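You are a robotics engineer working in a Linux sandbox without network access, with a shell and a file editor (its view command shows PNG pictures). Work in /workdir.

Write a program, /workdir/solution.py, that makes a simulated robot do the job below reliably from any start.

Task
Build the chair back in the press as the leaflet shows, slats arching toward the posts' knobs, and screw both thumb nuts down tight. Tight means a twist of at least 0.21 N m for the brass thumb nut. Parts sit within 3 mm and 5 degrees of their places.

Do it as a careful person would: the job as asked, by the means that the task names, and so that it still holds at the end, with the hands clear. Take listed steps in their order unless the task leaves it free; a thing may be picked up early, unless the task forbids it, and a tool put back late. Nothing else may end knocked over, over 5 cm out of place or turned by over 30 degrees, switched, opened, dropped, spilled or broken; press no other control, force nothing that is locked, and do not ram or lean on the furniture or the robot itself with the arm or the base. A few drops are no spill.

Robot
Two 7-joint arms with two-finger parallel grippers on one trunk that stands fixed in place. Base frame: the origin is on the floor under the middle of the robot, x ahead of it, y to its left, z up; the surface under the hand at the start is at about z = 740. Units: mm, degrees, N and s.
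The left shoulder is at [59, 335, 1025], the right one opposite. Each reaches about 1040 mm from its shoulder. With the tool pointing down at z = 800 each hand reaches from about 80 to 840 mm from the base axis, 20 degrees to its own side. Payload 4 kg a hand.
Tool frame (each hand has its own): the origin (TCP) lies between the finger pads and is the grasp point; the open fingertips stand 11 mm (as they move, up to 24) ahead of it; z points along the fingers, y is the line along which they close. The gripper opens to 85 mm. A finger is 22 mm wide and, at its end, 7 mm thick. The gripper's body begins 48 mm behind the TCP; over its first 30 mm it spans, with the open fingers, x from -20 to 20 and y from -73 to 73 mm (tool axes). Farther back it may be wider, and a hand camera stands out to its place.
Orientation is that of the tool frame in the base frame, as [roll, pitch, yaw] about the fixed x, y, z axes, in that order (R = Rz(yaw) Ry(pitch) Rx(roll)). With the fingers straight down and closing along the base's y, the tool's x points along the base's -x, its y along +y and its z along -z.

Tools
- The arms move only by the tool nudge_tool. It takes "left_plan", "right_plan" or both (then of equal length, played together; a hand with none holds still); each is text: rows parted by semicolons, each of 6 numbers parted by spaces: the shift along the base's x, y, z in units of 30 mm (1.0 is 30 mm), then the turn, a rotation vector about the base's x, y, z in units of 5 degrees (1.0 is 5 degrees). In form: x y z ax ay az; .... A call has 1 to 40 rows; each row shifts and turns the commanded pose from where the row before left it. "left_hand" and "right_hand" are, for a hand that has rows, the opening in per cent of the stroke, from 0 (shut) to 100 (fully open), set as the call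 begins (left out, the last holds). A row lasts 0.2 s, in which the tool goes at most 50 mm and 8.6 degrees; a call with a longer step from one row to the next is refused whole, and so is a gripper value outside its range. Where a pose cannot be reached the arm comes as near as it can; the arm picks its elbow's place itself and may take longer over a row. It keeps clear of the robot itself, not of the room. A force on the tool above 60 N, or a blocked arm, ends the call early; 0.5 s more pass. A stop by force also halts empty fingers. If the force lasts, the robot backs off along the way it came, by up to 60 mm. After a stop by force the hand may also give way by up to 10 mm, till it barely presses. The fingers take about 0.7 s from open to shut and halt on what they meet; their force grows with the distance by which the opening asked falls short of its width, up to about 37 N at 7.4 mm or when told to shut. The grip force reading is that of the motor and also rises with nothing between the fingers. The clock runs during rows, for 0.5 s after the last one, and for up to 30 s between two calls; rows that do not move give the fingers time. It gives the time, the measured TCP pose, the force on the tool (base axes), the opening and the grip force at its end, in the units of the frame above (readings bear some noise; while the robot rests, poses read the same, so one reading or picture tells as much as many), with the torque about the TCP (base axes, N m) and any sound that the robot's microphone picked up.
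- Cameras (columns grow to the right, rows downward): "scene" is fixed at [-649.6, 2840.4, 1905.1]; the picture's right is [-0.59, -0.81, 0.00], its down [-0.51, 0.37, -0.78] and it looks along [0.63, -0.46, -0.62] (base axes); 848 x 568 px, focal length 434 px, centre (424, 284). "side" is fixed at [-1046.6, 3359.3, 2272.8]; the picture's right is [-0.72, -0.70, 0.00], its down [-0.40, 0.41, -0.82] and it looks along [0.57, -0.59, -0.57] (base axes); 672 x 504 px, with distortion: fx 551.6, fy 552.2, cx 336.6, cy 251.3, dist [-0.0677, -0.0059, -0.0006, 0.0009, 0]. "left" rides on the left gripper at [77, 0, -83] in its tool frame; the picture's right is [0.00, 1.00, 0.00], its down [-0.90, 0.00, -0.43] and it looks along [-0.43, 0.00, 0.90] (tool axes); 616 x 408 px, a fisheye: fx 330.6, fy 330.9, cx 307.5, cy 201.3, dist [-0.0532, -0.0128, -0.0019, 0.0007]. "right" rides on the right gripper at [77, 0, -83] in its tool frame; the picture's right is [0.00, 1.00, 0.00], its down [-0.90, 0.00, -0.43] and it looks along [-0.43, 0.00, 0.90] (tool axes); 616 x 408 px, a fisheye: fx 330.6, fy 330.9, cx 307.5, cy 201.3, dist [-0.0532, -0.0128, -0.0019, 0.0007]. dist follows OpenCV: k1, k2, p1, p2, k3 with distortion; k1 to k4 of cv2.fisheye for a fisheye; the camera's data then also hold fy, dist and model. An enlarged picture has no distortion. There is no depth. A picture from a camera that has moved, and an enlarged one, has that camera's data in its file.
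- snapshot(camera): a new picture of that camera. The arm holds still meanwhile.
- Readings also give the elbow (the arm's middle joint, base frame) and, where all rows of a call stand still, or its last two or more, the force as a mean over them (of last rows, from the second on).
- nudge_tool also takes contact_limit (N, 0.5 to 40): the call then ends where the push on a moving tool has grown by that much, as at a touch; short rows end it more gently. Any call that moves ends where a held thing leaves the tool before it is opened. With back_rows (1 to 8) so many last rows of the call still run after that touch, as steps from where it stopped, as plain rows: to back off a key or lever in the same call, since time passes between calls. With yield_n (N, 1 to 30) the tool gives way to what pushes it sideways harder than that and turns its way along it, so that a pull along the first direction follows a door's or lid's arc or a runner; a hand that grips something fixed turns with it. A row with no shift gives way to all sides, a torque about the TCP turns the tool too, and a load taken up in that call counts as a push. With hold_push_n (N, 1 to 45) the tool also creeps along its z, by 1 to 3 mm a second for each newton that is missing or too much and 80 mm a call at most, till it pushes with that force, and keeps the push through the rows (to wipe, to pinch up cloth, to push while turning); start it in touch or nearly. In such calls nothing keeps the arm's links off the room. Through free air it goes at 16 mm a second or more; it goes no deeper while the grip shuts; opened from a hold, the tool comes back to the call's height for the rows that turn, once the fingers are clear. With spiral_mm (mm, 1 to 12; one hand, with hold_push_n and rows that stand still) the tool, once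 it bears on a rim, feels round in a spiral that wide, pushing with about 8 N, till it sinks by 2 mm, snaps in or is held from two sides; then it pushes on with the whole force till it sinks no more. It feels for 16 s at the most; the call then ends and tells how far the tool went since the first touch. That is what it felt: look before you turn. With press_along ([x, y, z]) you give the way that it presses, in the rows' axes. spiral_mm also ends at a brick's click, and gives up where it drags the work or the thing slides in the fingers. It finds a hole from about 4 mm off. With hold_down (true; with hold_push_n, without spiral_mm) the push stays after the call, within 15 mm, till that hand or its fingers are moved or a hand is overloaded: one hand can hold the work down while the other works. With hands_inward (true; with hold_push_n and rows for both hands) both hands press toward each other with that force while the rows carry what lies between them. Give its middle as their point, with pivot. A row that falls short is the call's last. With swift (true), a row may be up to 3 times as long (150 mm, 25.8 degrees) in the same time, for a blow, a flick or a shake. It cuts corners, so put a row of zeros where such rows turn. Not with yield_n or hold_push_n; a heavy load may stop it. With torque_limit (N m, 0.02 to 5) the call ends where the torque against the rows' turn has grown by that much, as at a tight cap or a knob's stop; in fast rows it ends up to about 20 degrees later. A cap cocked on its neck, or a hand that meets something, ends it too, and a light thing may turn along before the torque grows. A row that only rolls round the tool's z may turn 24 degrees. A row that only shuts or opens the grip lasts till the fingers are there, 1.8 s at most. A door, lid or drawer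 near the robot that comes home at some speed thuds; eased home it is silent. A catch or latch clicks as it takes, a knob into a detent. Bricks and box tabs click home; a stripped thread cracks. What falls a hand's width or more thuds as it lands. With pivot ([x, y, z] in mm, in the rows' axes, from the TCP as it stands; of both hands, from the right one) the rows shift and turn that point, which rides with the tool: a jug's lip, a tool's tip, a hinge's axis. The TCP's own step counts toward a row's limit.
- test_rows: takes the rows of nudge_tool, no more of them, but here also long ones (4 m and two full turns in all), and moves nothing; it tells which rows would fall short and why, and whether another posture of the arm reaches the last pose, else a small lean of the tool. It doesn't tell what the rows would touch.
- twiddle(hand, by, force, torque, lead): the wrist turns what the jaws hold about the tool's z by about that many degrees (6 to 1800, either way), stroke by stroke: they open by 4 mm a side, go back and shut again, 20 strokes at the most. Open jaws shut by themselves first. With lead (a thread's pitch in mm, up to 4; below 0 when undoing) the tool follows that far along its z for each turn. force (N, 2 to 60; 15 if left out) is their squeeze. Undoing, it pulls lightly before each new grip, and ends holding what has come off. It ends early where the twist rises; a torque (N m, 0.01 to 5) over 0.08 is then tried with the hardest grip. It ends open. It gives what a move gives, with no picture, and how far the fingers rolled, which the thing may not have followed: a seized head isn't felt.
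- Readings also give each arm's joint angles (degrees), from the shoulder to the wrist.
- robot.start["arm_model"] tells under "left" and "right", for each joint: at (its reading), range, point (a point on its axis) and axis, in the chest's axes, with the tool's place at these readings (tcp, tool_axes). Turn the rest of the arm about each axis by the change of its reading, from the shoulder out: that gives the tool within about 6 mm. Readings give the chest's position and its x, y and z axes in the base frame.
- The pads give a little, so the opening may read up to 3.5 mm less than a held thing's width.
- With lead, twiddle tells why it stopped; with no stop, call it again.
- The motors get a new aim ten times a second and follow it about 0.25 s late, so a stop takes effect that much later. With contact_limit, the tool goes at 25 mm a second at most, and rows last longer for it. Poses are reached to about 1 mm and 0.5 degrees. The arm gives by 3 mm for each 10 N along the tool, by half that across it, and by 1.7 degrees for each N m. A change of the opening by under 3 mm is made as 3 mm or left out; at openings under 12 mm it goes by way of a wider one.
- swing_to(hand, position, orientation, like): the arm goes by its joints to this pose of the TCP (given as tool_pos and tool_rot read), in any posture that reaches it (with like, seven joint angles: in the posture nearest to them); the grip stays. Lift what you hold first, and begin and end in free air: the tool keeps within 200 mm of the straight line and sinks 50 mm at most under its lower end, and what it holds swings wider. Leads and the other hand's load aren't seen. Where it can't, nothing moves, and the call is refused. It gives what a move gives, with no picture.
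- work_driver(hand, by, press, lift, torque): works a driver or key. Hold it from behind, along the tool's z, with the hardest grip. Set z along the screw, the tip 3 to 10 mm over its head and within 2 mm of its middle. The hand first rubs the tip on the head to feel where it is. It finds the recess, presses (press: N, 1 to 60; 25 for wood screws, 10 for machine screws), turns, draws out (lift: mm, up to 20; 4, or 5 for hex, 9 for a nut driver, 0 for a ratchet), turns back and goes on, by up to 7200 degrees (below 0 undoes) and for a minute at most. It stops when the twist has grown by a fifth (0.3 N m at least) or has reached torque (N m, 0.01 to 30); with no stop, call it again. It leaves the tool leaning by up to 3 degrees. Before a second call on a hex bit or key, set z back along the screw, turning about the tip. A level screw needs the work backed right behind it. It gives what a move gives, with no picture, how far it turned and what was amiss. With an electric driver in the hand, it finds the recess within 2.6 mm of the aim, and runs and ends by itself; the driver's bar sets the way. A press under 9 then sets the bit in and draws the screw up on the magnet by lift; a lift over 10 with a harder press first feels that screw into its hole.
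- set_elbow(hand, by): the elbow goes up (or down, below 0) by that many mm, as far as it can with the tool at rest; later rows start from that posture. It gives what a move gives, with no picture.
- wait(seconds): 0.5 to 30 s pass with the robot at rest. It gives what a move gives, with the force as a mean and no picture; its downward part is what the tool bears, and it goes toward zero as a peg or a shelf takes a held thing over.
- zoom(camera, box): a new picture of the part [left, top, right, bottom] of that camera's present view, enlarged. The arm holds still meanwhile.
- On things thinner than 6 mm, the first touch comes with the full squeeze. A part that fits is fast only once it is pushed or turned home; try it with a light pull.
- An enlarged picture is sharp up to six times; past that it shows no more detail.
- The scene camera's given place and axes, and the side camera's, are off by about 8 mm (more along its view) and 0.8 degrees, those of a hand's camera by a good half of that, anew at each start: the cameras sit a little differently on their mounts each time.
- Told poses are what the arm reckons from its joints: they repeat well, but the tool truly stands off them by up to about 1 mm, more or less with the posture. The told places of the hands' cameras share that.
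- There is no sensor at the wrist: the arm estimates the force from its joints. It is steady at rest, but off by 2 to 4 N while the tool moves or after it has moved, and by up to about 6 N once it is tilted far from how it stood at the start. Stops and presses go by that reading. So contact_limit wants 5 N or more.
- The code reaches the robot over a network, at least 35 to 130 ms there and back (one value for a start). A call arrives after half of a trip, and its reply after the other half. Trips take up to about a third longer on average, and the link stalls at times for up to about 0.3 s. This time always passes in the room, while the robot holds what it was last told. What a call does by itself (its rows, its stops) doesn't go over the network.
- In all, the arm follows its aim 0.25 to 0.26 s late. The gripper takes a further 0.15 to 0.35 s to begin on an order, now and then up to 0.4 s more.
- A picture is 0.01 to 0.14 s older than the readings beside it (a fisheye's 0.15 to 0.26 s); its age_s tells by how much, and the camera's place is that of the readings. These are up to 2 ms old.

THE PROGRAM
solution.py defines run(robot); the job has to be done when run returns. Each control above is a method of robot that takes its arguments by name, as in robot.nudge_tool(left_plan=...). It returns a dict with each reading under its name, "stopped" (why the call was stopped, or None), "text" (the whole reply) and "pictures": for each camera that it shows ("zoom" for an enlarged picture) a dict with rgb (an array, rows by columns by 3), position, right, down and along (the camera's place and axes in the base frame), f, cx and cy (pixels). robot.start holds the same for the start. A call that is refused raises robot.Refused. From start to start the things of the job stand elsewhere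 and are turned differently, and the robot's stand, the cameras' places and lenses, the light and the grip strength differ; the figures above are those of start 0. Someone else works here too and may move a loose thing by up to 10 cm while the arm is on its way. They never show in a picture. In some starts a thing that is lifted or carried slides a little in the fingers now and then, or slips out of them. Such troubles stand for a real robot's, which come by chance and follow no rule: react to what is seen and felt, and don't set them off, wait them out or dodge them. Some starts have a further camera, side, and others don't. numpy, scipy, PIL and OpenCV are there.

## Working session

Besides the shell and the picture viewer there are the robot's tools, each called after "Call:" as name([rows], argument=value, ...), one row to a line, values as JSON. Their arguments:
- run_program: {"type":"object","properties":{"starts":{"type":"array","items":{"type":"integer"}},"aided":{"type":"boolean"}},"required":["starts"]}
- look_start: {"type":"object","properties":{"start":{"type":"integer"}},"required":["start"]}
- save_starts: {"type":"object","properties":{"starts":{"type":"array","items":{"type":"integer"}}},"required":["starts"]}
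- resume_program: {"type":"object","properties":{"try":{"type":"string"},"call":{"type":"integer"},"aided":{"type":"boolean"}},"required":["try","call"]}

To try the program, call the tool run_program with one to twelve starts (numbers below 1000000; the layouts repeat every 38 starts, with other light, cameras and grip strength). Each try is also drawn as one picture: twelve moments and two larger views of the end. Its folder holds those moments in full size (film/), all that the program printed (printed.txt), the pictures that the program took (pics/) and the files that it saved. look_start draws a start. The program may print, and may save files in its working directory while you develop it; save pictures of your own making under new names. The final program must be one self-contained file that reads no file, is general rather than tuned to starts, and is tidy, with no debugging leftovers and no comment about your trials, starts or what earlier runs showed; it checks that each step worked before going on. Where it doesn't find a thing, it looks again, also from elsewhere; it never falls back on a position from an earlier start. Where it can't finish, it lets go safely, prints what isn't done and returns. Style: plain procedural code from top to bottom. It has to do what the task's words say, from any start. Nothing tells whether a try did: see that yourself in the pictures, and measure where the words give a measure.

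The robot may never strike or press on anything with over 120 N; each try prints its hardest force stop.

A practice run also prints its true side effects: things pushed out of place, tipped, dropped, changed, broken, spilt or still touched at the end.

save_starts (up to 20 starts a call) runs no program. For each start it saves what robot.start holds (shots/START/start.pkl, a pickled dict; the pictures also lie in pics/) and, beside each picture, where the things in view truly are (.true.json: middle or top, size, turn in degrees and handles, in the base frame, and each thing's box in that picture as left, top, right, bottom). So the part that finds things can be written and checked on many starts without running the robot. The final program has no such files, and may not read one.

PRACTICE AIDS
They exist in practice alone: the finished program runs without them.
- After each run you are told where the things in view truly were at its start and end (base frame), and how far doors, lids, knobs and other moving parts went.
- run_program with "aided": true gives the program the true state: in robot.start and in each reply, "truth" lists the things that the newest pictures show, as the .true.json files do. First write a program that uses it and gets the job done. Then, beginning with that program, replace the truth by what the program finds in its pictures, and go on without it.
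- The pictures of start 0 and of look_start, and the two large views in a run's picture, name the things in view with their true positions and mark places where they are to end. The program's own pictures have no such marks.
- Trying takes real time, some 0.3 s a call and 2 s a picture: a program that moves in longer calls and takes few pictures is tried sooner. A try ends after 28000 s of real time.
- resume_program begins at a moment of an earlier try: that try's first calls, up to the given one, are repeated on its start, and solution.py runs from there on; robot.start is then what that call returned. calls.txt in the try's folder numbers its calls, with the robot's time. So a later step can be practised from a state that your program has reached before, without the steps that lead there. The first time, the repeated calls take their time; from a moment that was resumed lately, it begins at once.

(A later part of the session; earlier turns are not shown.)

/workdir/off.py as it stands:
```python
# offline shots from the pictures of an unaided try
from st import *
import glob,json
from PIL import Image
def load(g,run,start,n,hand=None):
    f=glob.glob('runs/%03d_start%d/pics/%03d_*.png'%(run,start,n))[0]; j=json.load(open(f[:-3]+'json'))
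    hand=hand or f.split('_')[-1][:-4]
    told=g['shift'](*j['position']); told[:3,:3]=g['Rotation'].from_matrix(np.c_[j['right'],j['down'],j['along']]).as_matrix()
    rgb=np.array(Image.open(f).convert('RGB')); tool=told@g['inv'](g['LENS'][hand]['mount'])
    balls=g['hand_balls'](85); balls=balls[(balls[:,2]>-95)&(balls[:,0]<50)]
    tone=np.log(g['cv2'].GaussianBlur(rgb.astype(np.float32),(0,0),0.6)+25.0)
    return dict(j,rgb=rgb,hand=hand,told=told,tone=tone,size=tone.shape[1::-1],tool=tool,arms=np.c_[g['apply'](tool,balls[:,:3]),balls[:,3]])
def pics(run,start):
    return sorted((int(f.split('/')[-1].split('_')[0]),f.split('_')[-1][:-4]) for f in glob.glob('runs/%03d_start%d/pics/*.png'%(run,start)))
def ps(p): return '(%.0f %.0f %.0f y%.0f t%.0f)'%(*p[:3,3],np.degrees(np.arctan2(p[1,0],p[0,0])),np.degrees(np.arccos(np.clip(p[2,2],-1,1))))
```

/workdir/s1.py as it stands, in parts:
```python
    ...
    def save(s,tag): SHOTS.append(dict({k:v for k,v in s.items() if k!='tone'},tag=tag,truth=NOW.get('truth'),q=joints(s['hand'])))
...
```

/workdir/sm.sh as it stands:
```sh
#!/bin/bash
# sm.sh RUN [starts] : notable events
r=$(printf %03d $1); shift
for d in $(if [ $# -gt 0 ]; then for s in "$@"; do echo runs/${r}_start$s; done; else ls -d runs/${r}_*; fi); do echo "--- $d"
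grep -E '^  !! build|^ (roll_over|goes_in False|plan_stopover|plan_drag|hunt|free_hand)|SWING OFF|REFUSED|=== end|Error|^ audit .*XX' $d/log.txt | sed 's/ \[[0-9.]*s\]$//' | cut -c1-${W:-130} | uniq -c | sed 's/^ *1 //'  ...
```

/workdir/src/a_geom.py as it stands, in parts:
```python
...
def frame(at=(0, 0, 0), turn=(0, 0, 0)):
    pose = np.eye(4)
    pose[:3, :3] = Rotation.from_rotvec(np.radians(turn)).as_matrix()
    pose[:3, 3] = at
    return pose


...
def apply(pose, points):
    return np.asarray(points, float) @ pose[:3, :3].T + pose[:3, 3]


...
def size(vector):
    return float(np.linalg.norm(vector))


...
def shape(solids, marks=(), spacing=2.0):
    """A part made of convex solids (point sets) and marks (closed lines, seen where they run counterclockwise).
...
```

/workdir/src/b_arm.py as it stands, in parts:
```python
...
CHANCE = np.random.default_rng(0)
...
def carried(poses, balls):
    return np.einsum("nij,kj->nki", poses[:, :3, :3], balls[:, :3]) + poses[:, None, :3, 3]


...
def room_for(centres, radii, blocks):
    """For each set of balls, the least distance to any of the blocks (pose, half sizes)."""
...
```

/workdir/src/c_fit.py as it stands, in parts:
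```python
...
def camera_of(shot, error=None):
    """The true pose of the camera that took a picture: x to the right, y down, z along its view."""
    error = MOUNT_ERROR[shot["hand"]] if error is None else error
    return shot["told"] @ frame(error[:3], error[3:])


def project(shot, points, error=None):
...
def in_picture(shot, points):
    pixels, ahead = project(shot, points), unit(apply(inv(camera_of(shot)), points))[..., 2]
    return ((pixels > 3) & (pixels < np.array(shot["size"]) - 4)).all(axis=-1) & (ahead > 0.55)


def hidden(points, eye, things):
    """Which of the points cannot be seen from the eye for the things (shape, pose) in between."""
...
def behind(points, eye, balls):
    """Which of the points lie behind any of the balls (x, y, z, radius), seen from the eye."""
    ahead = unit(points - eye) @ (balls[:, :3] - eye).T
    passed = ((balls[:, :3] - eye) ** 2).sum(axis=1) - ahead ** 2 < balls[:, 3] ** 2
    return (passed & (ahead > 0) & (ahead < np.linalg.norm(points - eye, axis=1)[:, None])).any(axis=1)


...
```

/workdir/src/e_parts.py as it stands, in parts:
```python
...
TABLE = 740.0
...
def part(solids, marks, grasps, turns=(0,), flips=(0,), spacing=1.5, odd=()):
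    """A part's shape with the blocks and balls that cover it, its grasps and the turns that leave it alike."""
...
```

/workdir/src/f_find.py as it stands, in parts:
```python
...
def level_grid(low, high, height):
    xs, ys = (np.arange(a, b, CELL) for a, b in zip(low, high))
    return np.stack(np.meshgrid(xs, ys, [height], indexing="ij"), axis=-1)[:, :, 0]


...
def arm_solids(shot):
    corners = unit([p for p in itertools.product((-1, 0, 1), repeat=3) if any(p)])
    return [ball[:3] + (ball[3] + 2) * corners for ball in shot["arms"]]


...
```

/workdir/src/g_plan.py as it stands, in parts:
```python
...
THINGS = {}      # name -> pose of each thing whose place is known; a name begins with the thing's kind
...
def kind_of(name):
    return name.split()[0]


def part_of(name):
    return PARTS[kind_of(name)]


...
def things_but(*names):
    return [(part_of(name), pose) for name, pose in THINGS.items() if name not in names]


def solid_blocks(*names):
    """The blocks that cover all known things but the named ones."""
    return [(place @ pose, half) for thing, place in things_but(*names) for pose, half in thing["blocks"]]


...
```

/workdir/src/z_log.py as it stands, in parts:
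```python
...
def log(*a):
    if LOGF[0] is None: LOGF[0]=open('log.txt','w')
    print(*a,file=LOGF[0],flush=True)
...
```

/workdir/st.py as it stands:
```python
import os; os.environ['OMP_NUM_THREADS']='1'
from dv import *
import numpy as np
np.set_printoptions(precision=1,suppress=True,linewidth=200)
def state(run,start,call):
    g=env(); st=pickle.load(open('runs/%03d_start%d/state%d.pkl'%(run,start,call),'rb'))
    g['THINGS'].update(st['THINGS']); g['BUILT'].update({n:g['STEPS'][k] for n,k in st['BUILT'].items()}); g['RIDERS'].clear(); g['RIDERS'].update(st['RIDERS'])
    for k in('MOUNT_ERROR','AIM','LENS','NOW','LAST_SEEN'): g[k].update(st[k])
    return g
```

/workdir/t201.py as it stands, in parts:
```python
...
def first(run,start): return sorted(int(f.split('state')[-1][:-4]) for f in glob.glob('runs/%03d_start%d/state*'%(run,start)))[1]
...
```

```bash
cd /workdir; W=120 N=14 ./sm.sh 57 141 148 159 161 157 | grep -v -E 'REFUSED|SWING|free_hand|dropped'; for s in 141 148 159 161; do grep -E '^=== ' runs/057_start$s/log.txt | tail -2; ls runs/057_start$s/pics | grep -v zoom | grep png | tr '\n' ' ' | sed 's/.png//g'; echo; done
```

```text
--- runs/057_start141
  !! build DROP rung 1 (613.5 376.2 1058.7 y1.9 t3.0)
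 hunt (614.9 322.8 768.7 y-167.2 t89.5)
  !! build DROP rung 1 (556.8 371.7 1019.2 y64.3 t108.7)
 hunt (562.0 395.4 768.5 y-167.4 t90.7)
  !! build raised Trouble('the slat is not where it was')
 hunt (571.3 302.8 818.0 y-66.2 t5.7)
  !! build DROP slat 2 (626.7 -22.2 1093.1 y-86.2 t1.2)
=== end clock 1027 real 1529
--- runs/057_start148
 goes_in False
  !! build DROP rung 2 (648.7 223.9 947.1 y-50.7 t1.2)
 hunt (647.3 226.3 746.5 y79.6 t90.0)
 plan_stopover none
  !! build DROP bar (546.3 -14.7 827.2 y-92.5 t1.6)
 hunt (581.0 -9.9 750.0 y87.6 t0.0)
  !! build raised Trouble('the rung slipped out of the fingers')
 hunt (636.0 231.2 746.5 y78.2 t90.0)
  !! build raised Trouble('the slat slipped out of the fingers')
--- runs/057_start159
--- runs/057_start161
  !! build raised Trouble('stopped (right hand): the held thing left the tool; the commanded pose is now the measured on
 hunt (409.5 -10.5 754.0 y-80.6 t180.0)
      3  roll_over 
  !! build raised Trouble('the post is not where it was')
 hunt (379.6 -15.3 754.0 y-80.6 t90.0)
 roll_over 
  !! build DROP rung 1 (608.9 250.7 1044.0 y-7.6 t3.8)
=== end clock 1066 real 1608
--- runs/057_start157
  !! build DROP rung 1 (698.5 70.2 912.5 y-29.7 t0.3)
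 hunt (597.9 39.5 762.5 y-163.1 t105.9)
  !! build DROP rung 1 (591.9 121.5 892.3 y-81.2 t23.9)
=== end clock 1048 real 1697
=== 5 built, at call 312 clock 468 real 683 missing ['slat 2']
=== end clock 1027 real 1529
000_left 000_right 000_scene 000_side 007_right 012_right 017_left 022_left 027_left 033_right 165_left 239_left 366_left 404_right 429_left 458_left 491_right 515_right 543_right 567_left 595_right 622_right 652_left 687_left 718_left 744_right 775_right 
=== 5 built, at call 343 clock 528 real 815 missing ['slat 0']
=== end clock 1075 real 1596
000_left 000_right 000_scene 000_side 007_right 012_right 017_left 021_left 026_left 030_right 044_right 153_left 254_right 303_left 401_left 433_left 462_left 489_left 519_left 534_left 559_left 582_right 609_left 635_left 654_left 687_left 711_right 735_right 781_right 806_right 
=== 2 built, at call 135 clock 173 real 290 missing ['rung 1']
=== end clock 1003 real 1706
000_left 000_right 000_scene 000_side 007_right 012_right 016_left 021_left 026_left 034_right 047_right 183_left 193_left 220_left 234_left 251_left 261_left 284_left 307_left 316_left 335_left 348_left 354_left 376_right 400_right 421_right 431_right 449_right 463_right 476_right 517_left 533_left 545_left 559_left 583_left 597_left 618_left 637_left 650_left 663_left 674_right 706_right 714_right 726_right 747_right 783_right 799_right 
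=== 2 built, at call 282 clock 433 real 623 missing ['rung 1']
=== end clock 1066 real 1608
000_left 000_right 000_scene 000_side 009_right 013_right 019_left 023_left 028_left 035_right 097_right 192_right 333_left 345_left 370_left 379_left 389_left 406_left 431_left 448_left 457_left 464_left 489_right 509_left 527_right 550_right 574_right 598_right 612_right 624_right 669_right 680_left 695_left 716_left 734_left 759_right 777_left 794_right 803_left 
```

```bash
cd /workdir && python3 - <<'E'
from PIL import Image
fs=['141/pics/366_left','141/pics/429_left','148/pics/401_left','159/pics/183_left','161/pics/333_left','161/pics/345_left']
o=Image.new('RGB',(616*2,408*3))
for k,f in enumerate(fs): o.paste(Image.open('runs/057_start'+f+'.png').convert('RGB'),(k%2*616,k//2*408))
o.save('v/a.png')
E
grep -n -E 'DROP|^ look_round' runs/057_start159/log.txt | cut -c1-100; grep -A400 '=== 5 built, at call 343' runs/057_start148/log.txt | grep -E 'fit.*look_round' | sort -k9 -n -r | head -3 | cut -c1-200;  grep -B14 "slat slipped" runs/057_start148/log.txt | cut -c1-200 | head -16
```

```text
304:  !! build DROP rung 1 (695.8 437.7 948.4 y4.5 t2.8)
359: look_round none [15.6s]
  fit338 look_round slat 0 lr sure 0.38 ev 81 moved [-0.1 -9.3  4.8  1.3 -1.8  0.4] -> (454.6 311.6 822.8 y-88.5 t8.9) true slat d[-0.2  2.4  2.9] y-89.0 t11 [0.4s]
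  fit354 look_round slat 0 lr sure 0.30 ev 72 moved [-0.6 -8.4  4.4 -0.3 -0.5  0.9] -> (454.1 312.5 822.4 y-88.1 t10.8) true slat d[-0.7  3.3  2.2] y-89.0 t11 [0.5s]
  fit345 look_round slat 0 lr sure 0.38 ev 70 moved [-0.1 -9.5  5.4  0.5  1.2 -0. ] -> (454.6 311.4 823.4 y-89.1 t8.4) true slat d[-0.3  2.2  3.5] y-89.0 t11 [0.3s]
   #331 509s swing l [298.3, 495.8, 1220.5] [-179.9, -25.0, 35.0] F [1.5, 1.6, 1.7] T [-0.17, 0.41, -0.06] w 41.0 J [-33, -20, 0, 95, 0, 80, 0]  
   #332 510s nudge l [298.9, 495.8, 1220.9] [-179.8, -24.9, 34.9] F [1.6, 1.4, 1.5] T [-0.14, 0.4, -0.06] w 41.0 J [-33, -19, 0, 95, 0, 80, 0]  
 route right 1 [0.1s]
   #333 514s swing r [455.9, 271.1, 938.0] [179.8, -40.0, 91.1] F [0.9, -1.0, -0.1] T [-0.06, 0.1, -0.01] w 85.0 J [19, 57, -57, 73, 32, 35, 23]  
   #334 515s nudge r [456.0, 270.7, 937.7] [179.9, -39.9, 91.0] F [0.8, -1.0, -0.4] T [-0.03, 0.09, -0.01] w 85.0 J [19, 57, -57, 73, 32, 35, 23]  
 go right [8.2s]
   #335 517s nudge r [456.0, 270.7, 937.7] [179.9, -39.9, 91.0] F [0.7, -1.0, -0.4] T [-0.03, 0.08, -0.01] w 21.4 J [19, 57, -57, 73, 32, 35, 23] {'right_hand': 25.88} 
  fit322 still_there rack r sure 0.69 ev 205 moved [-0.4 -0.5  0.   0.   0.   0. ] -> (509.1 354.8 740.0 y-88.8 t0.0) true rack d[  0.1  -0.2 -11. ] y-89.0 t0 [0.2s]
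  fit323 still_there slat 0 r sure 0.71 ev 74 moved [-0.1  0.1  0.   0.   0.  -0.3] -> (454.7 320.9 818.0 y-89.2 t0.0) true slat d[-0.2 -0.4  0. ] y-89.0 t0 [0.1s]
   #337 518s nudge r [455.0, 286.2, 917.6] [179.9, -39.9, 91.0] F [-1.0, -1.6, -0.7] T [0.03, -0.07, 0.02] w 21.4 J [21, 59, -56, 72, 32, 34, 23]  
   #338 519s nudge r [455.3, 286.3, 918.1] [179.9, -40.0, 91.0] F [-0.9, -1.4, -0.7] T [0.04, -0.08, 0.0] w 21.4 J [21, 59, -56, 72, 32, 34, 23]  
   #339 522s nudge r [455.0, 316.1, 884.6] [179.9, -39.9, 91.0] F [-0.3, -2.0, -0.3] T [0.1, -0.12, 0.07] w 21.4 J [25, 63, -53, 68, 33, 32, 23] {'contact_limit': 10} 
   #340 523s nudge r [455.1, 315.9, 884.5] [179.9, -40.0, 91.0] F [-0.4, -1.9, -0.2] T [0.09, -0.12, 0.07] w 5.9 J [25, 63, -53, 68, 33, 32, 23] {'right_hand': 0.0} 
   #341 524s nudge r [455.2, 315.6, 934.5] [179.9, -39.9, 91.0] F [-0.3, -1.7, -1.1] T [-0.03, -0.11, 0.03] w 0.0 J [25, 59, -55, 65, 31, 38, 23]  STOP stopped in row 4 (right hand): the held thing le
  !! take raised Trouble('the slat slipped out of the fingers')
  !! build raised Trouble('the slat slipped out of the fingers')
```

View /workdir/v/a.png

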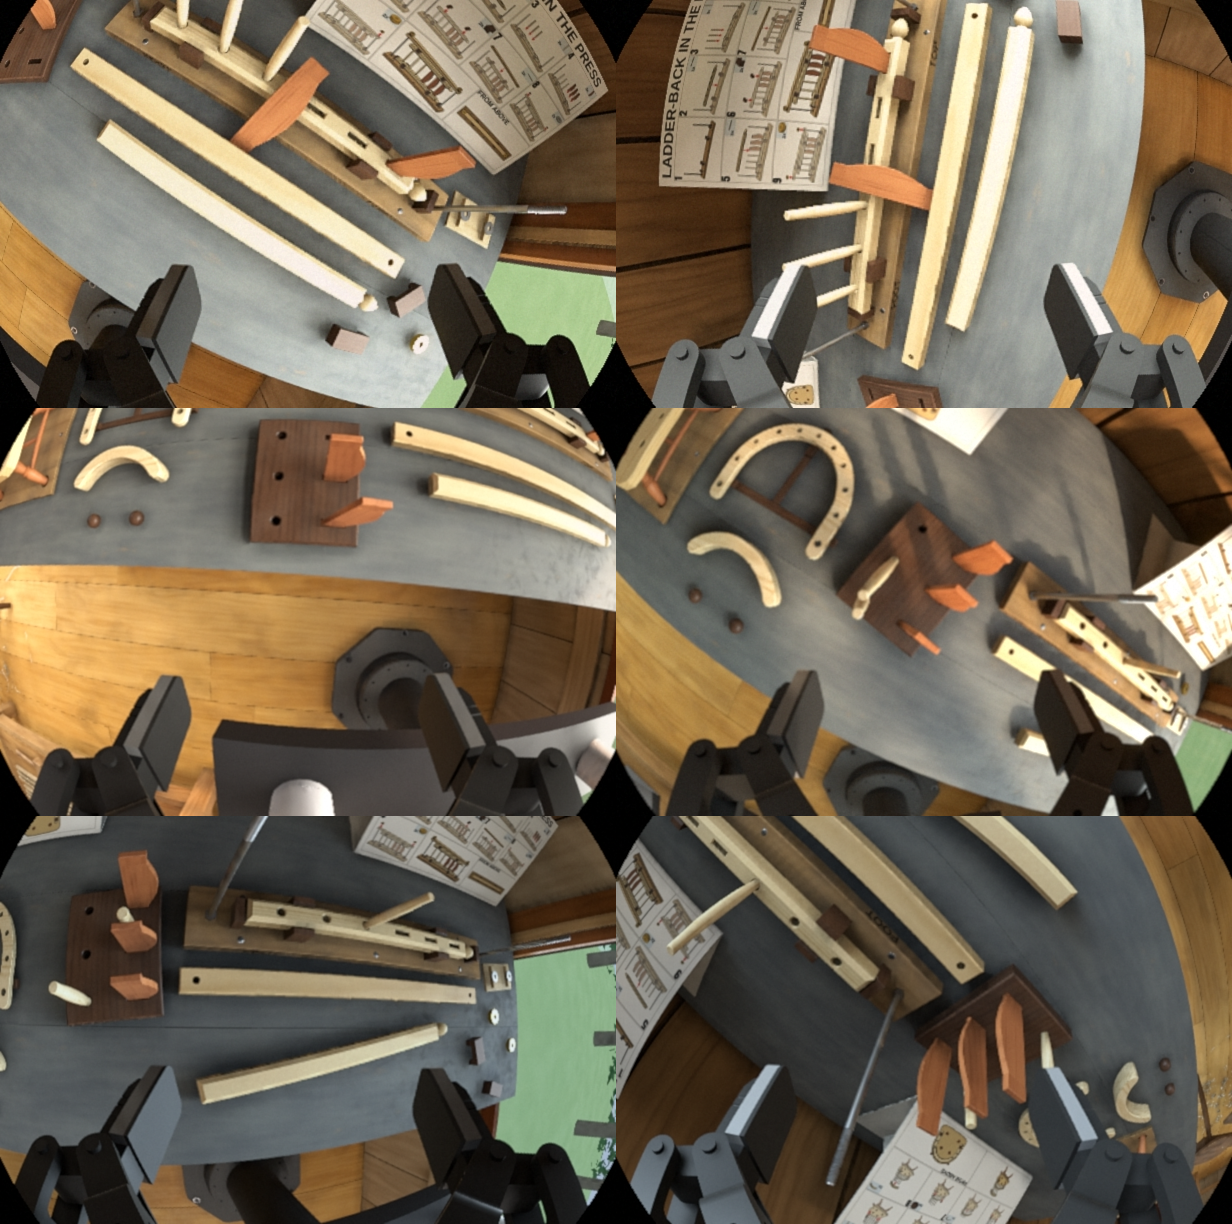

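```bash
cd /workdir && cat > t202.py <<'E'
from off import *
import cv2
def calls(run,start): return sorted(int(f.split('state')[-1][:-4]) for f in glob.glob('runs/%03d_start%d/state*'%(run,start)))
CASES=[(56,141,134,'rung 1',[172,199,256,285,311],(571,432,809)),(56,155,101,'rung 2',[138],(574,440,831)),(56,148,317,'slat 0',[373,386,405,428,447],(446,230,760)),
(56,154,492,'slat 1',[510,551,575,599,626],(597,32,759)),(57,141,312,'slat 2',[366,404,429,458,491],(680,-34,787)),(57,148,343,'slat 0',[401,433,462,489,519],(461,304,819)),
(57,159,135,'rung 1',[183,193,220,234,251],(661,445,819)),(57,161,282,'rung 1',[333,345,370,379,389],(611,289,831))]
if __name__=='__main__':
  extra=[]
  for s in (149,152,155,156,158,160,157):
    cs=calls(57,s); ps_=[n for n,k in pics(57,s) if k in('left','right') and n>100]
    for n in ps_[:2]: extra.append((57,s,max(c for c in cs if c<=n-10),'',[n],None))
  for run,start,call,name,nums,true in CASES+extra:
    g=state(run,start,call); globals().update(g); THINGS.pop(name,None)
    for n in nums[:2]:
        shot=load(g,run,start,n); eye=camera_of(shot)[:3,3]
        def tones(points,others):
            points=points[in_picture(shot,points)&~behind(points,eye,shot['arms'])]; points=points[~hidden(points,eye,others)]
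            c,r=project(shot,points).round().astype(int).T; return shot['tone'][r,c]
        grid=level_grid(THINGS['press'][:2,3]+(-340,-450),THINGS['press'][:2,3]+(100,540),740)[::6,::6].reshape(-1,3)
        tab=np.median(tones(grid,things_but()),axis=0); out='%d %d tab %.2f %.2f %.1f'%(start,n,tab[0]-tab[1],tab[1]-tab[2],tab[1])
        for kind,pts in (('slat',[(3,0,z) for z in range(-45,46,10)]),('rung',[(0,0,z) for z in range(-45,46,10)]),('rack',[(x,y,22) for x in(-50,0,50) for y in(-70,-28,28,70)]),('press',[(x,y,19.6) for x in(-32,32) for y in range(-250,251,40)]),('bar',[(x,0,0) for x in range(-200,201,40)])):
            t=np.vstack([np.zeros((0,3))]+[tones(apply(THINGS[m],pts),things_but(m)) for m in THINGS if kind_of(m)==kind])
            if len(t)>3: d=np.median(t,axis=0)-tab; out+=' | %s %.2f %.2f %5.2f'%(kind,d[0]-d[1],d[1]-d[2],d[1])
            else: out+=' | '+' '*(len(kind)+16)
        print(out)
E
python3 t202.py
```

```text
Traceback (most recent call last):
  File "/workdir/t202.py", line 15, in <module>
    shot=load(g,run,start,n); eye=camera_of(shot)[:3,3]
  File "/workdir/off.py", line 6, in load
    f=glob.glob('runs/%03d_start%d/pics/%03d_*.png'%(run,start,n))[0]; j=json.load(open(f[:-3]+'json'))
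                ~~~~~~~~~~~~~~~~~~~~~~~~~~~~~~~~~~~^~~~~~~~~~~~~~
TypeError: %d format: a real number is required, not function
```

```bash
cd /workdir && sed -i 's/for run,start,call,name,nums,true in/for rn,start,cl,name,nums,true in/; s/g=state(run,start,call)/g=state(rn,start,cl)/; s/load(g,run,start,n)/load(g,rn,start,n)/' t202.py && python3 t202.py
```

```text
141 172 tab 0.00 0.05 5.1 | slat 0.39 0.33 -0.11 | rung 0.21 0.34 -0.14 | rack 0.23 0.16 -0.66 | press 0.18 0.24 -0.07 | bar 0.05 0.10  0.38
141 199 tab -0.00 0.06 5.1 | slat 0.40 0.35 -0.04 | rung 0.15 0.22  0.16 | rack 0.28 0.17 -0.64 | press 0.18 0.27 -0.12 |                    
155 138 tab 0.01 0.02 4.8 | slat 0.38 0.29 -0.02 | rung 0.20 0.32  0.09 | rack 0.23 0.12 -0.36 | press 0.15 0.22  0.20 | bar -0.01 0.07  0.78
148 373 tab 0.05 0.07 5.0 | slat 0.41 0.31 -0.19 |                      | rack 0.24 0.16 -0.45 | press 0.14 0.22  0.09 | bar 0.04 0.18  0.53
148 386 tab 0.02 0.07 4.8 | slat 0.44 0.33 -0.09 | rung 0.11 0.21  0.37 | rack 0.24 0.15 -0.30 | press 0.18 0.25  0.14 | bar 0.09 0.20  0.63
154 510 tab 0.03 0.03 5.2 |                      | rung 0.13 0.27  0.06 | rack 0.28 0.20 -0.36 | press 0.18 0.28 -0.01 | bar -0.00 0.15  0.44
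154 551 tab 0.01 0.05 5.2 | slat 0.40 0.37 -0.27 | rung 0.09 0.20  0.24 | rack 0.28 0.19 -0.41 | press 0.20 0.29  0.04 | bar -0.02 0.08  0.37
141 366 tab 0.01 0.05 5.1 | slat 0.40 0.37 -0.05 | rung 0.06 0.13  0.44 |                      | press 0.18 0.28 -0.07 | bar 0.08 0.21  0.42
141 404 tab -0.03 0.00 5.2 | slat 0.41 0.38 -0.20 | rung 0.07 0.13  0.34 |                      | press 0.19 0.31 -0.14 | bar 0.08 0.19  0.34
148 401 tab 0.04 0.07 5.0 | slat 0.42 0.30 -0.20 |                      | rack 0.26 0.14 -0.41 | press 0.15 0.24  0.16 | bar 0.05 0.17  0.54
148 433 tab 0.02 0.09 5.1 | slat 0.39 0.29 -0.14 | rung 0.11 0.16  0.23 | rack 0.24 0.10 -0.47 | press 0.16 0.23  0.06 | bar -0.00 0.10  0.53
159 183 tab 0.02 0.08 5.0 | slat 0.48 0.39 -0.03 | rung 0.11 0.17  0.31 | rack 0.22 0.09 -0.54 | press 0.23 0.22  0.19 | bar 0.00 0.15  0.58
159 193 tab 0.00 0.08 5.0 | slat 0.57 0.33 -0.48 | rung 0.19 0.30  0.03 | rack 0.29 0.14 -0.54 | press 0.25 0.26  0.20 | bar -0.00 0.06  0.68
161 333 tab -0.02 0.02 4.7 | slat 0.40 0.28  0.00 | rung 0.07 0.15  0.65 | rack 0.27 0.16 -0.45 | press 0.13 0.20  0.08 | bar 0.10 0.17  0.59
161 345 tab -0.04 0.06 4.6 | slat 0.43 0.28  0.01 | rung 0.12 0.16  0.54 | rack 0.29 0.08 -0.52 | press 0.21 0.20  0.03 | bar 0.15 0.19  0.49
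149 128 tab -0.00 0.06 4.8 | slat 0.32 0.29  0.37 |                      | rack 0.18 0.07 -0.44 | press 0.15 0.21 -0.02 | bar 0.11 0.22  0.54
149 147 tab 0.01 0.06 5.0 | slat 0.35 0.28 -0.02 | rung 0.02 0.12  0.63 | rack 0.26 0.12 -0.57 | press 0.13 0.20 -0.01 | bar 0.08 0.21  0.56
152 165 tab 0.05 0.03 4.9 | slat 0.42 0.29 -0.19 | rung 0.09 0.17  0.44 | rack 0.25 0.17 -0.55 | press 0.18 0.23 -0.17 | bar 0.11 0.19  0.44
152 237 tab 0.04 0.04 4.9 | slat 0.42 0.29 -0.16 | rung 0.12 0.19  0.45 | rack 0.27 0.12 -0.51 | press 0.19 0.20 -0.23 | bar 0.12 0.19  0.48
155 135 tab 0.01 0.01 4.9 | slat 0.31 0.26  0.11 | rung 0.18 0.30  0.06 | rack 0.21 0.16 -0.39 | press 0.14 0.24  0.15 | bar -0.01 0.03  0.68
155 240 tab 0.00 0.03 4.8 | slat 0.55 0.30 -0.35 | rung 0.21 0.32  0.22 | rack 0.19 0.09 -0.21 | press 0.13 0.21 -0.14 |                    
156 143 tab 0.05 0.05 5.1 | slat 0.30 0.28  0.01 | rung 0.01 0.08  0.48 | rack 0.20 0.12 -0.64 | press 0.13 0.20 -0.21 | bar 0.03 0.09  0.46
156 243 tab 0.11 0.11 5.1 | slat 0.17 0.20  0.22 | rung 0.06 0.12  0.04 | rack 0.16 0.06 -0.69 | press 0.09 0.16 -0.09 | bar -0.10 0.07  0.50
158 168 tab -0.05 0.02 4.9 | slat 0.38 0.29  0.10 | rung 0.04 0.07  0.66 | rack 0.21 0.15 -0.43 | press 0.19 0.21 -0.05 | bar 0.12 0.21  0.54
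158 243 tab -0.06 -0.01 5.0 | slat 0.40 0.35  0.06 | rung 0.16 0.24  0.40 | rack 0.29 0.19 -0.51 | press 0.20 0.25  0.05 | bar 0.12 0.22  0.52
160 148 tab 0.01 0.04 5.0 | slat 0.39 0.34  0.09 | rung 0.11 0.19  0.35 | rack 0.26 0.14 -0.63 | press 0.18 0.25  0.03 | bar 0.08 0.15  0.59
160 280 tab 0.00 0.03 5.0 |                      | rung 0.03 0.13  0.57 |                      | press 0.25 0.25 -0.10 | bar 0.14 0.25  0.46
157 165 tab -0.06 0.00 5.0 | slat 0.43 0.28 -0.18 | rung 0.11 0.15  0.36 | rack 0.32 0.12 -0.60 | press 0.17 0.20  0.06 | bar 0.06 0.12  0.57
157 242 tab -0.06 -0.05 5.2 | slat 0.44 0.36 -0.27 | rung 0.19 0.32 -0.11 | rack 0.29 0.20 -0.67 | press 0.19 0.28  0.03 | bar 0.06 0.16  0.45
```

```bash
cd /workdir && cp -r src src_bak9 && cat > st1.py <<'E'
Stick = namedtuple("Stick", "mix width ground inside")
STICKS = {      # the mix of tones in which a part stands out, a width above its own, the kinds that look like it, its inside
    "rung": Stick((-1.2, 6.6, -4), 24, ("post", "bar", "rest"), np.linspace((0, 0, -65), (0, 0, 65), 20)),
    "slat": Stick((3.4, -0.9, -1.8), 52, (), np.array([(x, 0, z) for z in range(-64, 65, 16)
                                                      for x in (-9, 9 + 12.6 * max(0, np.cos(z / 34)))]))}


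def likeness(kind, shot, middle):
    """How much each pixel speaks for a stray stick (above 0) or against one; what is known or hidden tells nothing."""
    stick = STICKS[kind]
    span = int(stick.width * shot["f"] / size(camera_of(shot)[:3, 3] - middle)) | 1
    ridge = cv2.morphologyEx(shot["tone"] @ np.float32(stick.mix), cv2.MORPH_TOPHAT,
                             cv2.getStructuringElement(cv2.MORPH_ELLIPSE, (span, span)))
    solids = [apply(pose, points) for part, pose in things_but("leaflet") for points in part["solids"]]
    solids = [points for points in solids if points[:, 2].max() > TABLE + 62] + arm_solids(shot)
    solids += [apply(THINGS[name], part_of(name)["points"]) for name in THINGS if kind_of(name) in (kind, *stick.ground)]
    known = np.zeros(ridge.shape, np.uint8)
    for points in solids:
        if in_picture(shot, points).any():
            cv2.fillConvexPoly(known, cv2.convexHull(project(shot, points).clip(-3000, 3000).astype(np.int32)), 1)
    return np.pad((ridge.clip(0, 1) - 0.45) * (1 - cv2.dilate(known, np.ones((4, 4)))), 1)


def spot_stick(kind, shots, middle):
    """Poses, in any stance, in which a rung or slat round a point would show in all of the pictures; the best first."""
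    def support(points):
        total = 0.0
        for shot, votes in zip(shots, maps):
            column, row = np.moveaxis((project(shot, points) + 1.5).clip(0, np.add(shot["size"], 1)).astype(int), -1, 0)
            total = total + votes[row, column]
        return total

    maps, blocks = [likeness(kind, shot, middle) for shot in shots], solid_blocks()
    seeds = np.r_[middle[:2], TABLE] + CHANCE.uniform((-200, -280, 2), (200, 280, 110), (400000, 3))
    seeds = seeds[np.argsort(-support(seeds))[:1500]]
    for _ in range(3):
        places, spins = np.repeat(seeds, 20, axis=0), Rotation.random(20 * len(seeds), CHANCE)
        for spread in (7, 5, 4, 3, 2, 1, 0):
            points = np.einsum("nij,kj->nki", spins.as_matrix(), STICKS[kind].inside) + places[:, None]
            worth = support(points).mean(axis=1) - np.maximum(0, TABLE - points[..., 2].min(axis=1)) / 10
            best = np.argsort(-worth)[:400]
            worth = worth[best] + np.minimum(0, room_for(points[best], np.zeros(points.shape[1]), blocks) + 2) / 10
            best = np.repeat(best[np.argsort(-worth)[:100]], 30)
            steps = CHANCE.normal(0, spread, (len(best), 6)) * (np.arange(len(best)) % 30 > 0)[:, None]
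            places = places[best] + steps[:, :3]
            spins = spins[best] * Rotation.from_rotvec(steps[:, 3:] * (1.2, 1.2, 5), degrees=True)
        yield frame(places[0], spins[0].as_rotvec(degrees=True)), worth.max()
        seeds = seeds[np.linalg.norm(seeds - places[0], axis=1) > 60]
        if not len(seeds):
            return
E
cat > t203.py <<'E'
from t202 import *
import time,sys
ims=[]
for rn,start,cl,name,nums,true in CASES+[(56,152,None,'rung 1',None,(541,73,747)),(56,156,None,'rung 2',None,(698,99,746)),(56,149,None,'slat 0',None,(646,-70,743))]:
    if cl is None:
        lines=open('runs/056_start%d/log.txt'%start).read(); cl=[int(m) for m in __import__('re').findall(r"at call (\d+).*missing \[.*'%s'"%name,lines)][0]
        nums=[n for n,k in pics(rn,start) if k in('left','right') and n>cl][:4]
    g=state(rn,start,cl); exec(open('st1.py').read(),g); globals().update(g); THINGS.pop(name,None)
    shots=[load(g,rn,start,n) for n in nums]; mid=np.r_[np.add(true[:2],(40,-60)),740]
    m=likeness(kind_of(name),shots[0],mid)[1:-1,1:-1]; ims.append(np.uint8((m+0.45)*255))
    for k in (1,2,3,4):
        if k>len(shots): break
        t=time.time(); r=list(spot_stick(kind_of(name),shots[:k],mid))
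        print(rn,start,name,k,' | '.join('%.2f d%s ax%s'%(w,(apply(p,(6*(name[0]=='s'),0,0))-true).round().astype(int),p[:3,2].round(1)) for p,w in r[:2]),'%.1fs'%(time.time()-t),flush=True)
ims.append(ims[0]*0)
cv2.imwrite('v/a.png',cv2.resize(np.vstack([np.hstack(ims[k:k+3]) for k in range(0,12,3)]),None,fx=.75,fy=.75,interpolation=cv2.INTER_AREA))
E
python3 t203.py
```

```text
56 141 rung 1 1 0.55 d[ 50 192  -5] ax[ 0.2 -0.5  0.9] | 0.55 d[40 44 -3] ax[-0.4 -0.1  0.9] 0.6s
56 141 rung 1 2 1.10 d[ 97 194 -13] ax[-0.5 -0.5  0.7] | 1.10 d[ 44 199  -8] ax[ 0.6  0.4 -0.7] 0.7s
56 141 rung 1 3 1.65 d[-1 -4  9] ax[-0.  0.  1.] | 1.35 d[ 82 220 -53] ax[ 1.  -0.2 -0.2] 1.0s
56 141 rung 1 4 2.10 d[-2 -2 -1] ax[-0.   0.1  1. ] | 1.45 d[  85 -294  -17] ax[ 0.2 -0.8 -0.6] 1.2s
56 155 rung 2 1 0.55 d[ 69 218  -9] ax[-0.1  0.6 -0.8] | 0.55 d[73 84 -4] ax[ 0.4  0.1 -0.9] 0.5s
56 148 slat 0 1 0.55 d[ 122 -156   68] ax[ 0.5  0.4 -0.8] | 0.55 d[ 151 -206   20] ax[0.  1.  0.2] 0.5s
56 148 slat 0 2 1.10 d[ 140 -207   22] ax[-0.   1.   0.1] | 1.10 d[ 132 -146   33] ax[-0.1 -1.   0. ] 0.7s
56 148 slat 0 3 1.65 d[ 132 -223   20] ax[-0.  -1.  -0.1] | 1.65 d[ 145 -177   15] ax[0. 1. 0.] 0.9s
56 148 slat 0 4 2.20 d[3 3 6] ax[ 0.  -1.  -0.1] | 1.97 d[  67 -100   11] ax[-0. -1. -0.] 1.0s
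56 154 slat 1 1 0.55 d[29 27 74] ax[-0.   0.2  1. ] | 0.55 d[ 67 208  63] ax[-0.2 -0.2  1. ] 0.6s
56 154 slat 1 2 1.10 d[0 0 8] ax[ 0.1 -1.  -0.1] | 1.05 d[ 78 224  45] ax[ 0.2  0.4 -0.9] 0.7s
56 154 slat 1 3 1.63 d[ 0  3 10] ax[-0.1  1.   0.1] | 1.10 d[ 57 178  36] ax[ 0.5  0.6 -0.5] 0.9s
56 154 slat 1 4 2.18 d[-2  1 14] ax[ 0.1 -1.  -0.1] | 1.54 d[ 67 178  15] ax[-0. -1.  0.] 1.0s
57 141 slat 2 1 0.55 d[-73 112  14] ax[ 0.1  0.8 -0.6] | 0.55 d[-74  42  11] ax[ 0.1 -1.   0.1] 0.6s
57 141 slat 2 2 1.10 d[-74 126 -10] ax[-0.1  1.   0. ] | 1.10 d[36  2 37] ax[ 0.7 -0.1 -0.7] 0.8s
57 141 slat 2 3 1.65 d[-83 123 -10] ax[-0.  -1.   0.1] | 1.65 d[-70  78 -13] ax[ 0.1 -1.   0.1] 0.9s
57 141 slat 2 4 2.20 d[-80 123  -6] ax[ 0.  -1.  -0.1] | 2.19 d[-79  80  -3] ax[ 0.   1.  -0.2] 1.1s
57 148 slat 0 1 0.55 d[  92 -123   -9] ax[ 0.3 -0.7 -0.7] | 0.55 d[ 99 -62  -4] ax[-0.5  0.3  0.8] 0.6s
57 148 slat 0 2 1.10 d[ 105 -101   -5] ax[ 0.2 -0.9 -0.5] | 1.10 d[ 117 -148  -43] ax[-0.2 -1.   0.1] 0.7s
57 148 slat 0 3 1.65 d[ 101 -168  -28] ax[ 0.1 -1.  -0.2] | 1.65 d[ 100 -142  -16] ax[ 0.2 -0.8 -0.6] 0.8s
57 148 slat 0 4 2.20 d[ 114 -163  -46] ax[ 0. -1. -0.] | 2.18 d[ 108 -191  -38] ax[-0.  -1.  -0.1] 0.9s
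57 159 rung 1 1 0.55 d[-16  78  -3] ax[-0.1 -0.1  1. ] | 0.55 d[13  0 13] ax[-0.1  0.1  1. ] 0.7s
57 159 rung 1 2 1.10 d[-54 159 -13] ax[ 0.  -0.4  0.9] | 1.02 d[ 66 235 -34] ax[ 0.2 -0.7  0.7] 0.7s
57 159 rung 1 3 1.45 d[2 0 2] ax[-0.4  0.1  0.9] | 0.77 d[-54 164 -16] ax[-0.1  0.4 -0.9] 0.9s
57 159 rung 1 4 1.89 d[1 0 3] ax[ 0.4 -0.1 -0.9] | 1.20 d[ 45  97 -58] ax[-1.  -0.3  0. ] 1.1s
57 161 rung 1 1 0.55 d[  0 156 -13] ax[-0.2 -0.5  0.8] | 0.55 d[151 209 -34] ax[-0.5 -0.5  0.7] 0.5s
57 161 rung 1 2 0.91 d[ 52 209 -48] ax[ 0.4  0.6 -0.7] | 0.90 d[ 14 162 -10] ax[-0.4 -0.6  0.7] 0.6s
57 161 rung 1 3 1.00 d[-69 172 -30] ax[-0.1 -0.4  0.9] | 0.91 d[ 55 259 -51] ax[-0.4 -0.8  0.5] 0.8s
57 161 rung 1 4 1.38 d[ 59 250 -66] ax[-0.4 -0.9  0.3] | 1.28 d[ 46 205 -50] ax[ 0.5  0.7 -0.6] 1.0s
56 152 rung 1 1 0.55 d[  76 -273   58] ax[-0.4  0.6  0.7] | 0.55 d[  51 -234  103] ax[ 0.3 -0.7 -0.7] 0.6s
56 152 rung 1 2 0.74 d[ -6  71 104] ax[ 0.3  0.  -1. ] | 0.70 d[  16 -132   56] ax[-0.2  0.7  0.7] 0.9s
56 152 rung 1 3 1.10 d[-172 -299   47] ax[-0.2 -0.8 -0.5] | 1.10 d[-151 -237   91] ax[-0.2 -0.8 -0.5] 1.0s
56 152 rung 1 4 1.25 d[-1 15 53] ax[-0.2  0.4  0.9] | 0.99 d[-168 -328   39] ax[0.2 0.8 0.5] 1.1s
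56 156 rung 2 1 0.55 d[-23  29 106] ax[ 0.2  0.  -1. ] | 0.55 d[-5 -1 30] ax[-0.   0.9  0.4] 0.5s
56 156 rung 2 2 1.10 d[-11  29  52] ax[-0.3 -0.6  0.8] | 0.86 d[-13 -23  42] ax[-0.2  0.7  0.7] 0.7s
56 156 rung 2 3 1.39 d[ 1 -1  4] ax[-0.1 -1.  -0.1] | 1.19 d[-12  31  52] ax[-0.3 -0.4  0.9] 0.7s
56 156 rung 2 4 1.94 d[ 0 -1  6] ax[-0.1 -1.  -0. ] | 1.73 d[-12  35  53] ax[-0.2 -0.5  0.9] 0.9s
56 149 slat 0 1 0.55 d[-44 218 110] ax[-0.1 -1.   0.1] | 0.55 d[-92 119  93] ax[-0.   0.1 -1. ] 0.6s
56 149 slat 0 2 1.10 d[-36 208  51] ax[-0.   1.   0.1] | 1.10 d[-30 155  58] ax[-0.1 -0.9  0.4] 0.7s
56 149 slat 0 3 1.65 d[-91 -56  77] ax[0.  0.6 0.8] | 1.65 d[-38  71  72] ax[-0.1 -0.5  0.8] 0.8s
56 149 slat 0 4 2.20 d[-92 -38  71] ax[0.  0.9 0.3] | 2.20 d[-36  72  69] ax[ 0.1  0.6 -0.8] 1.0s
```

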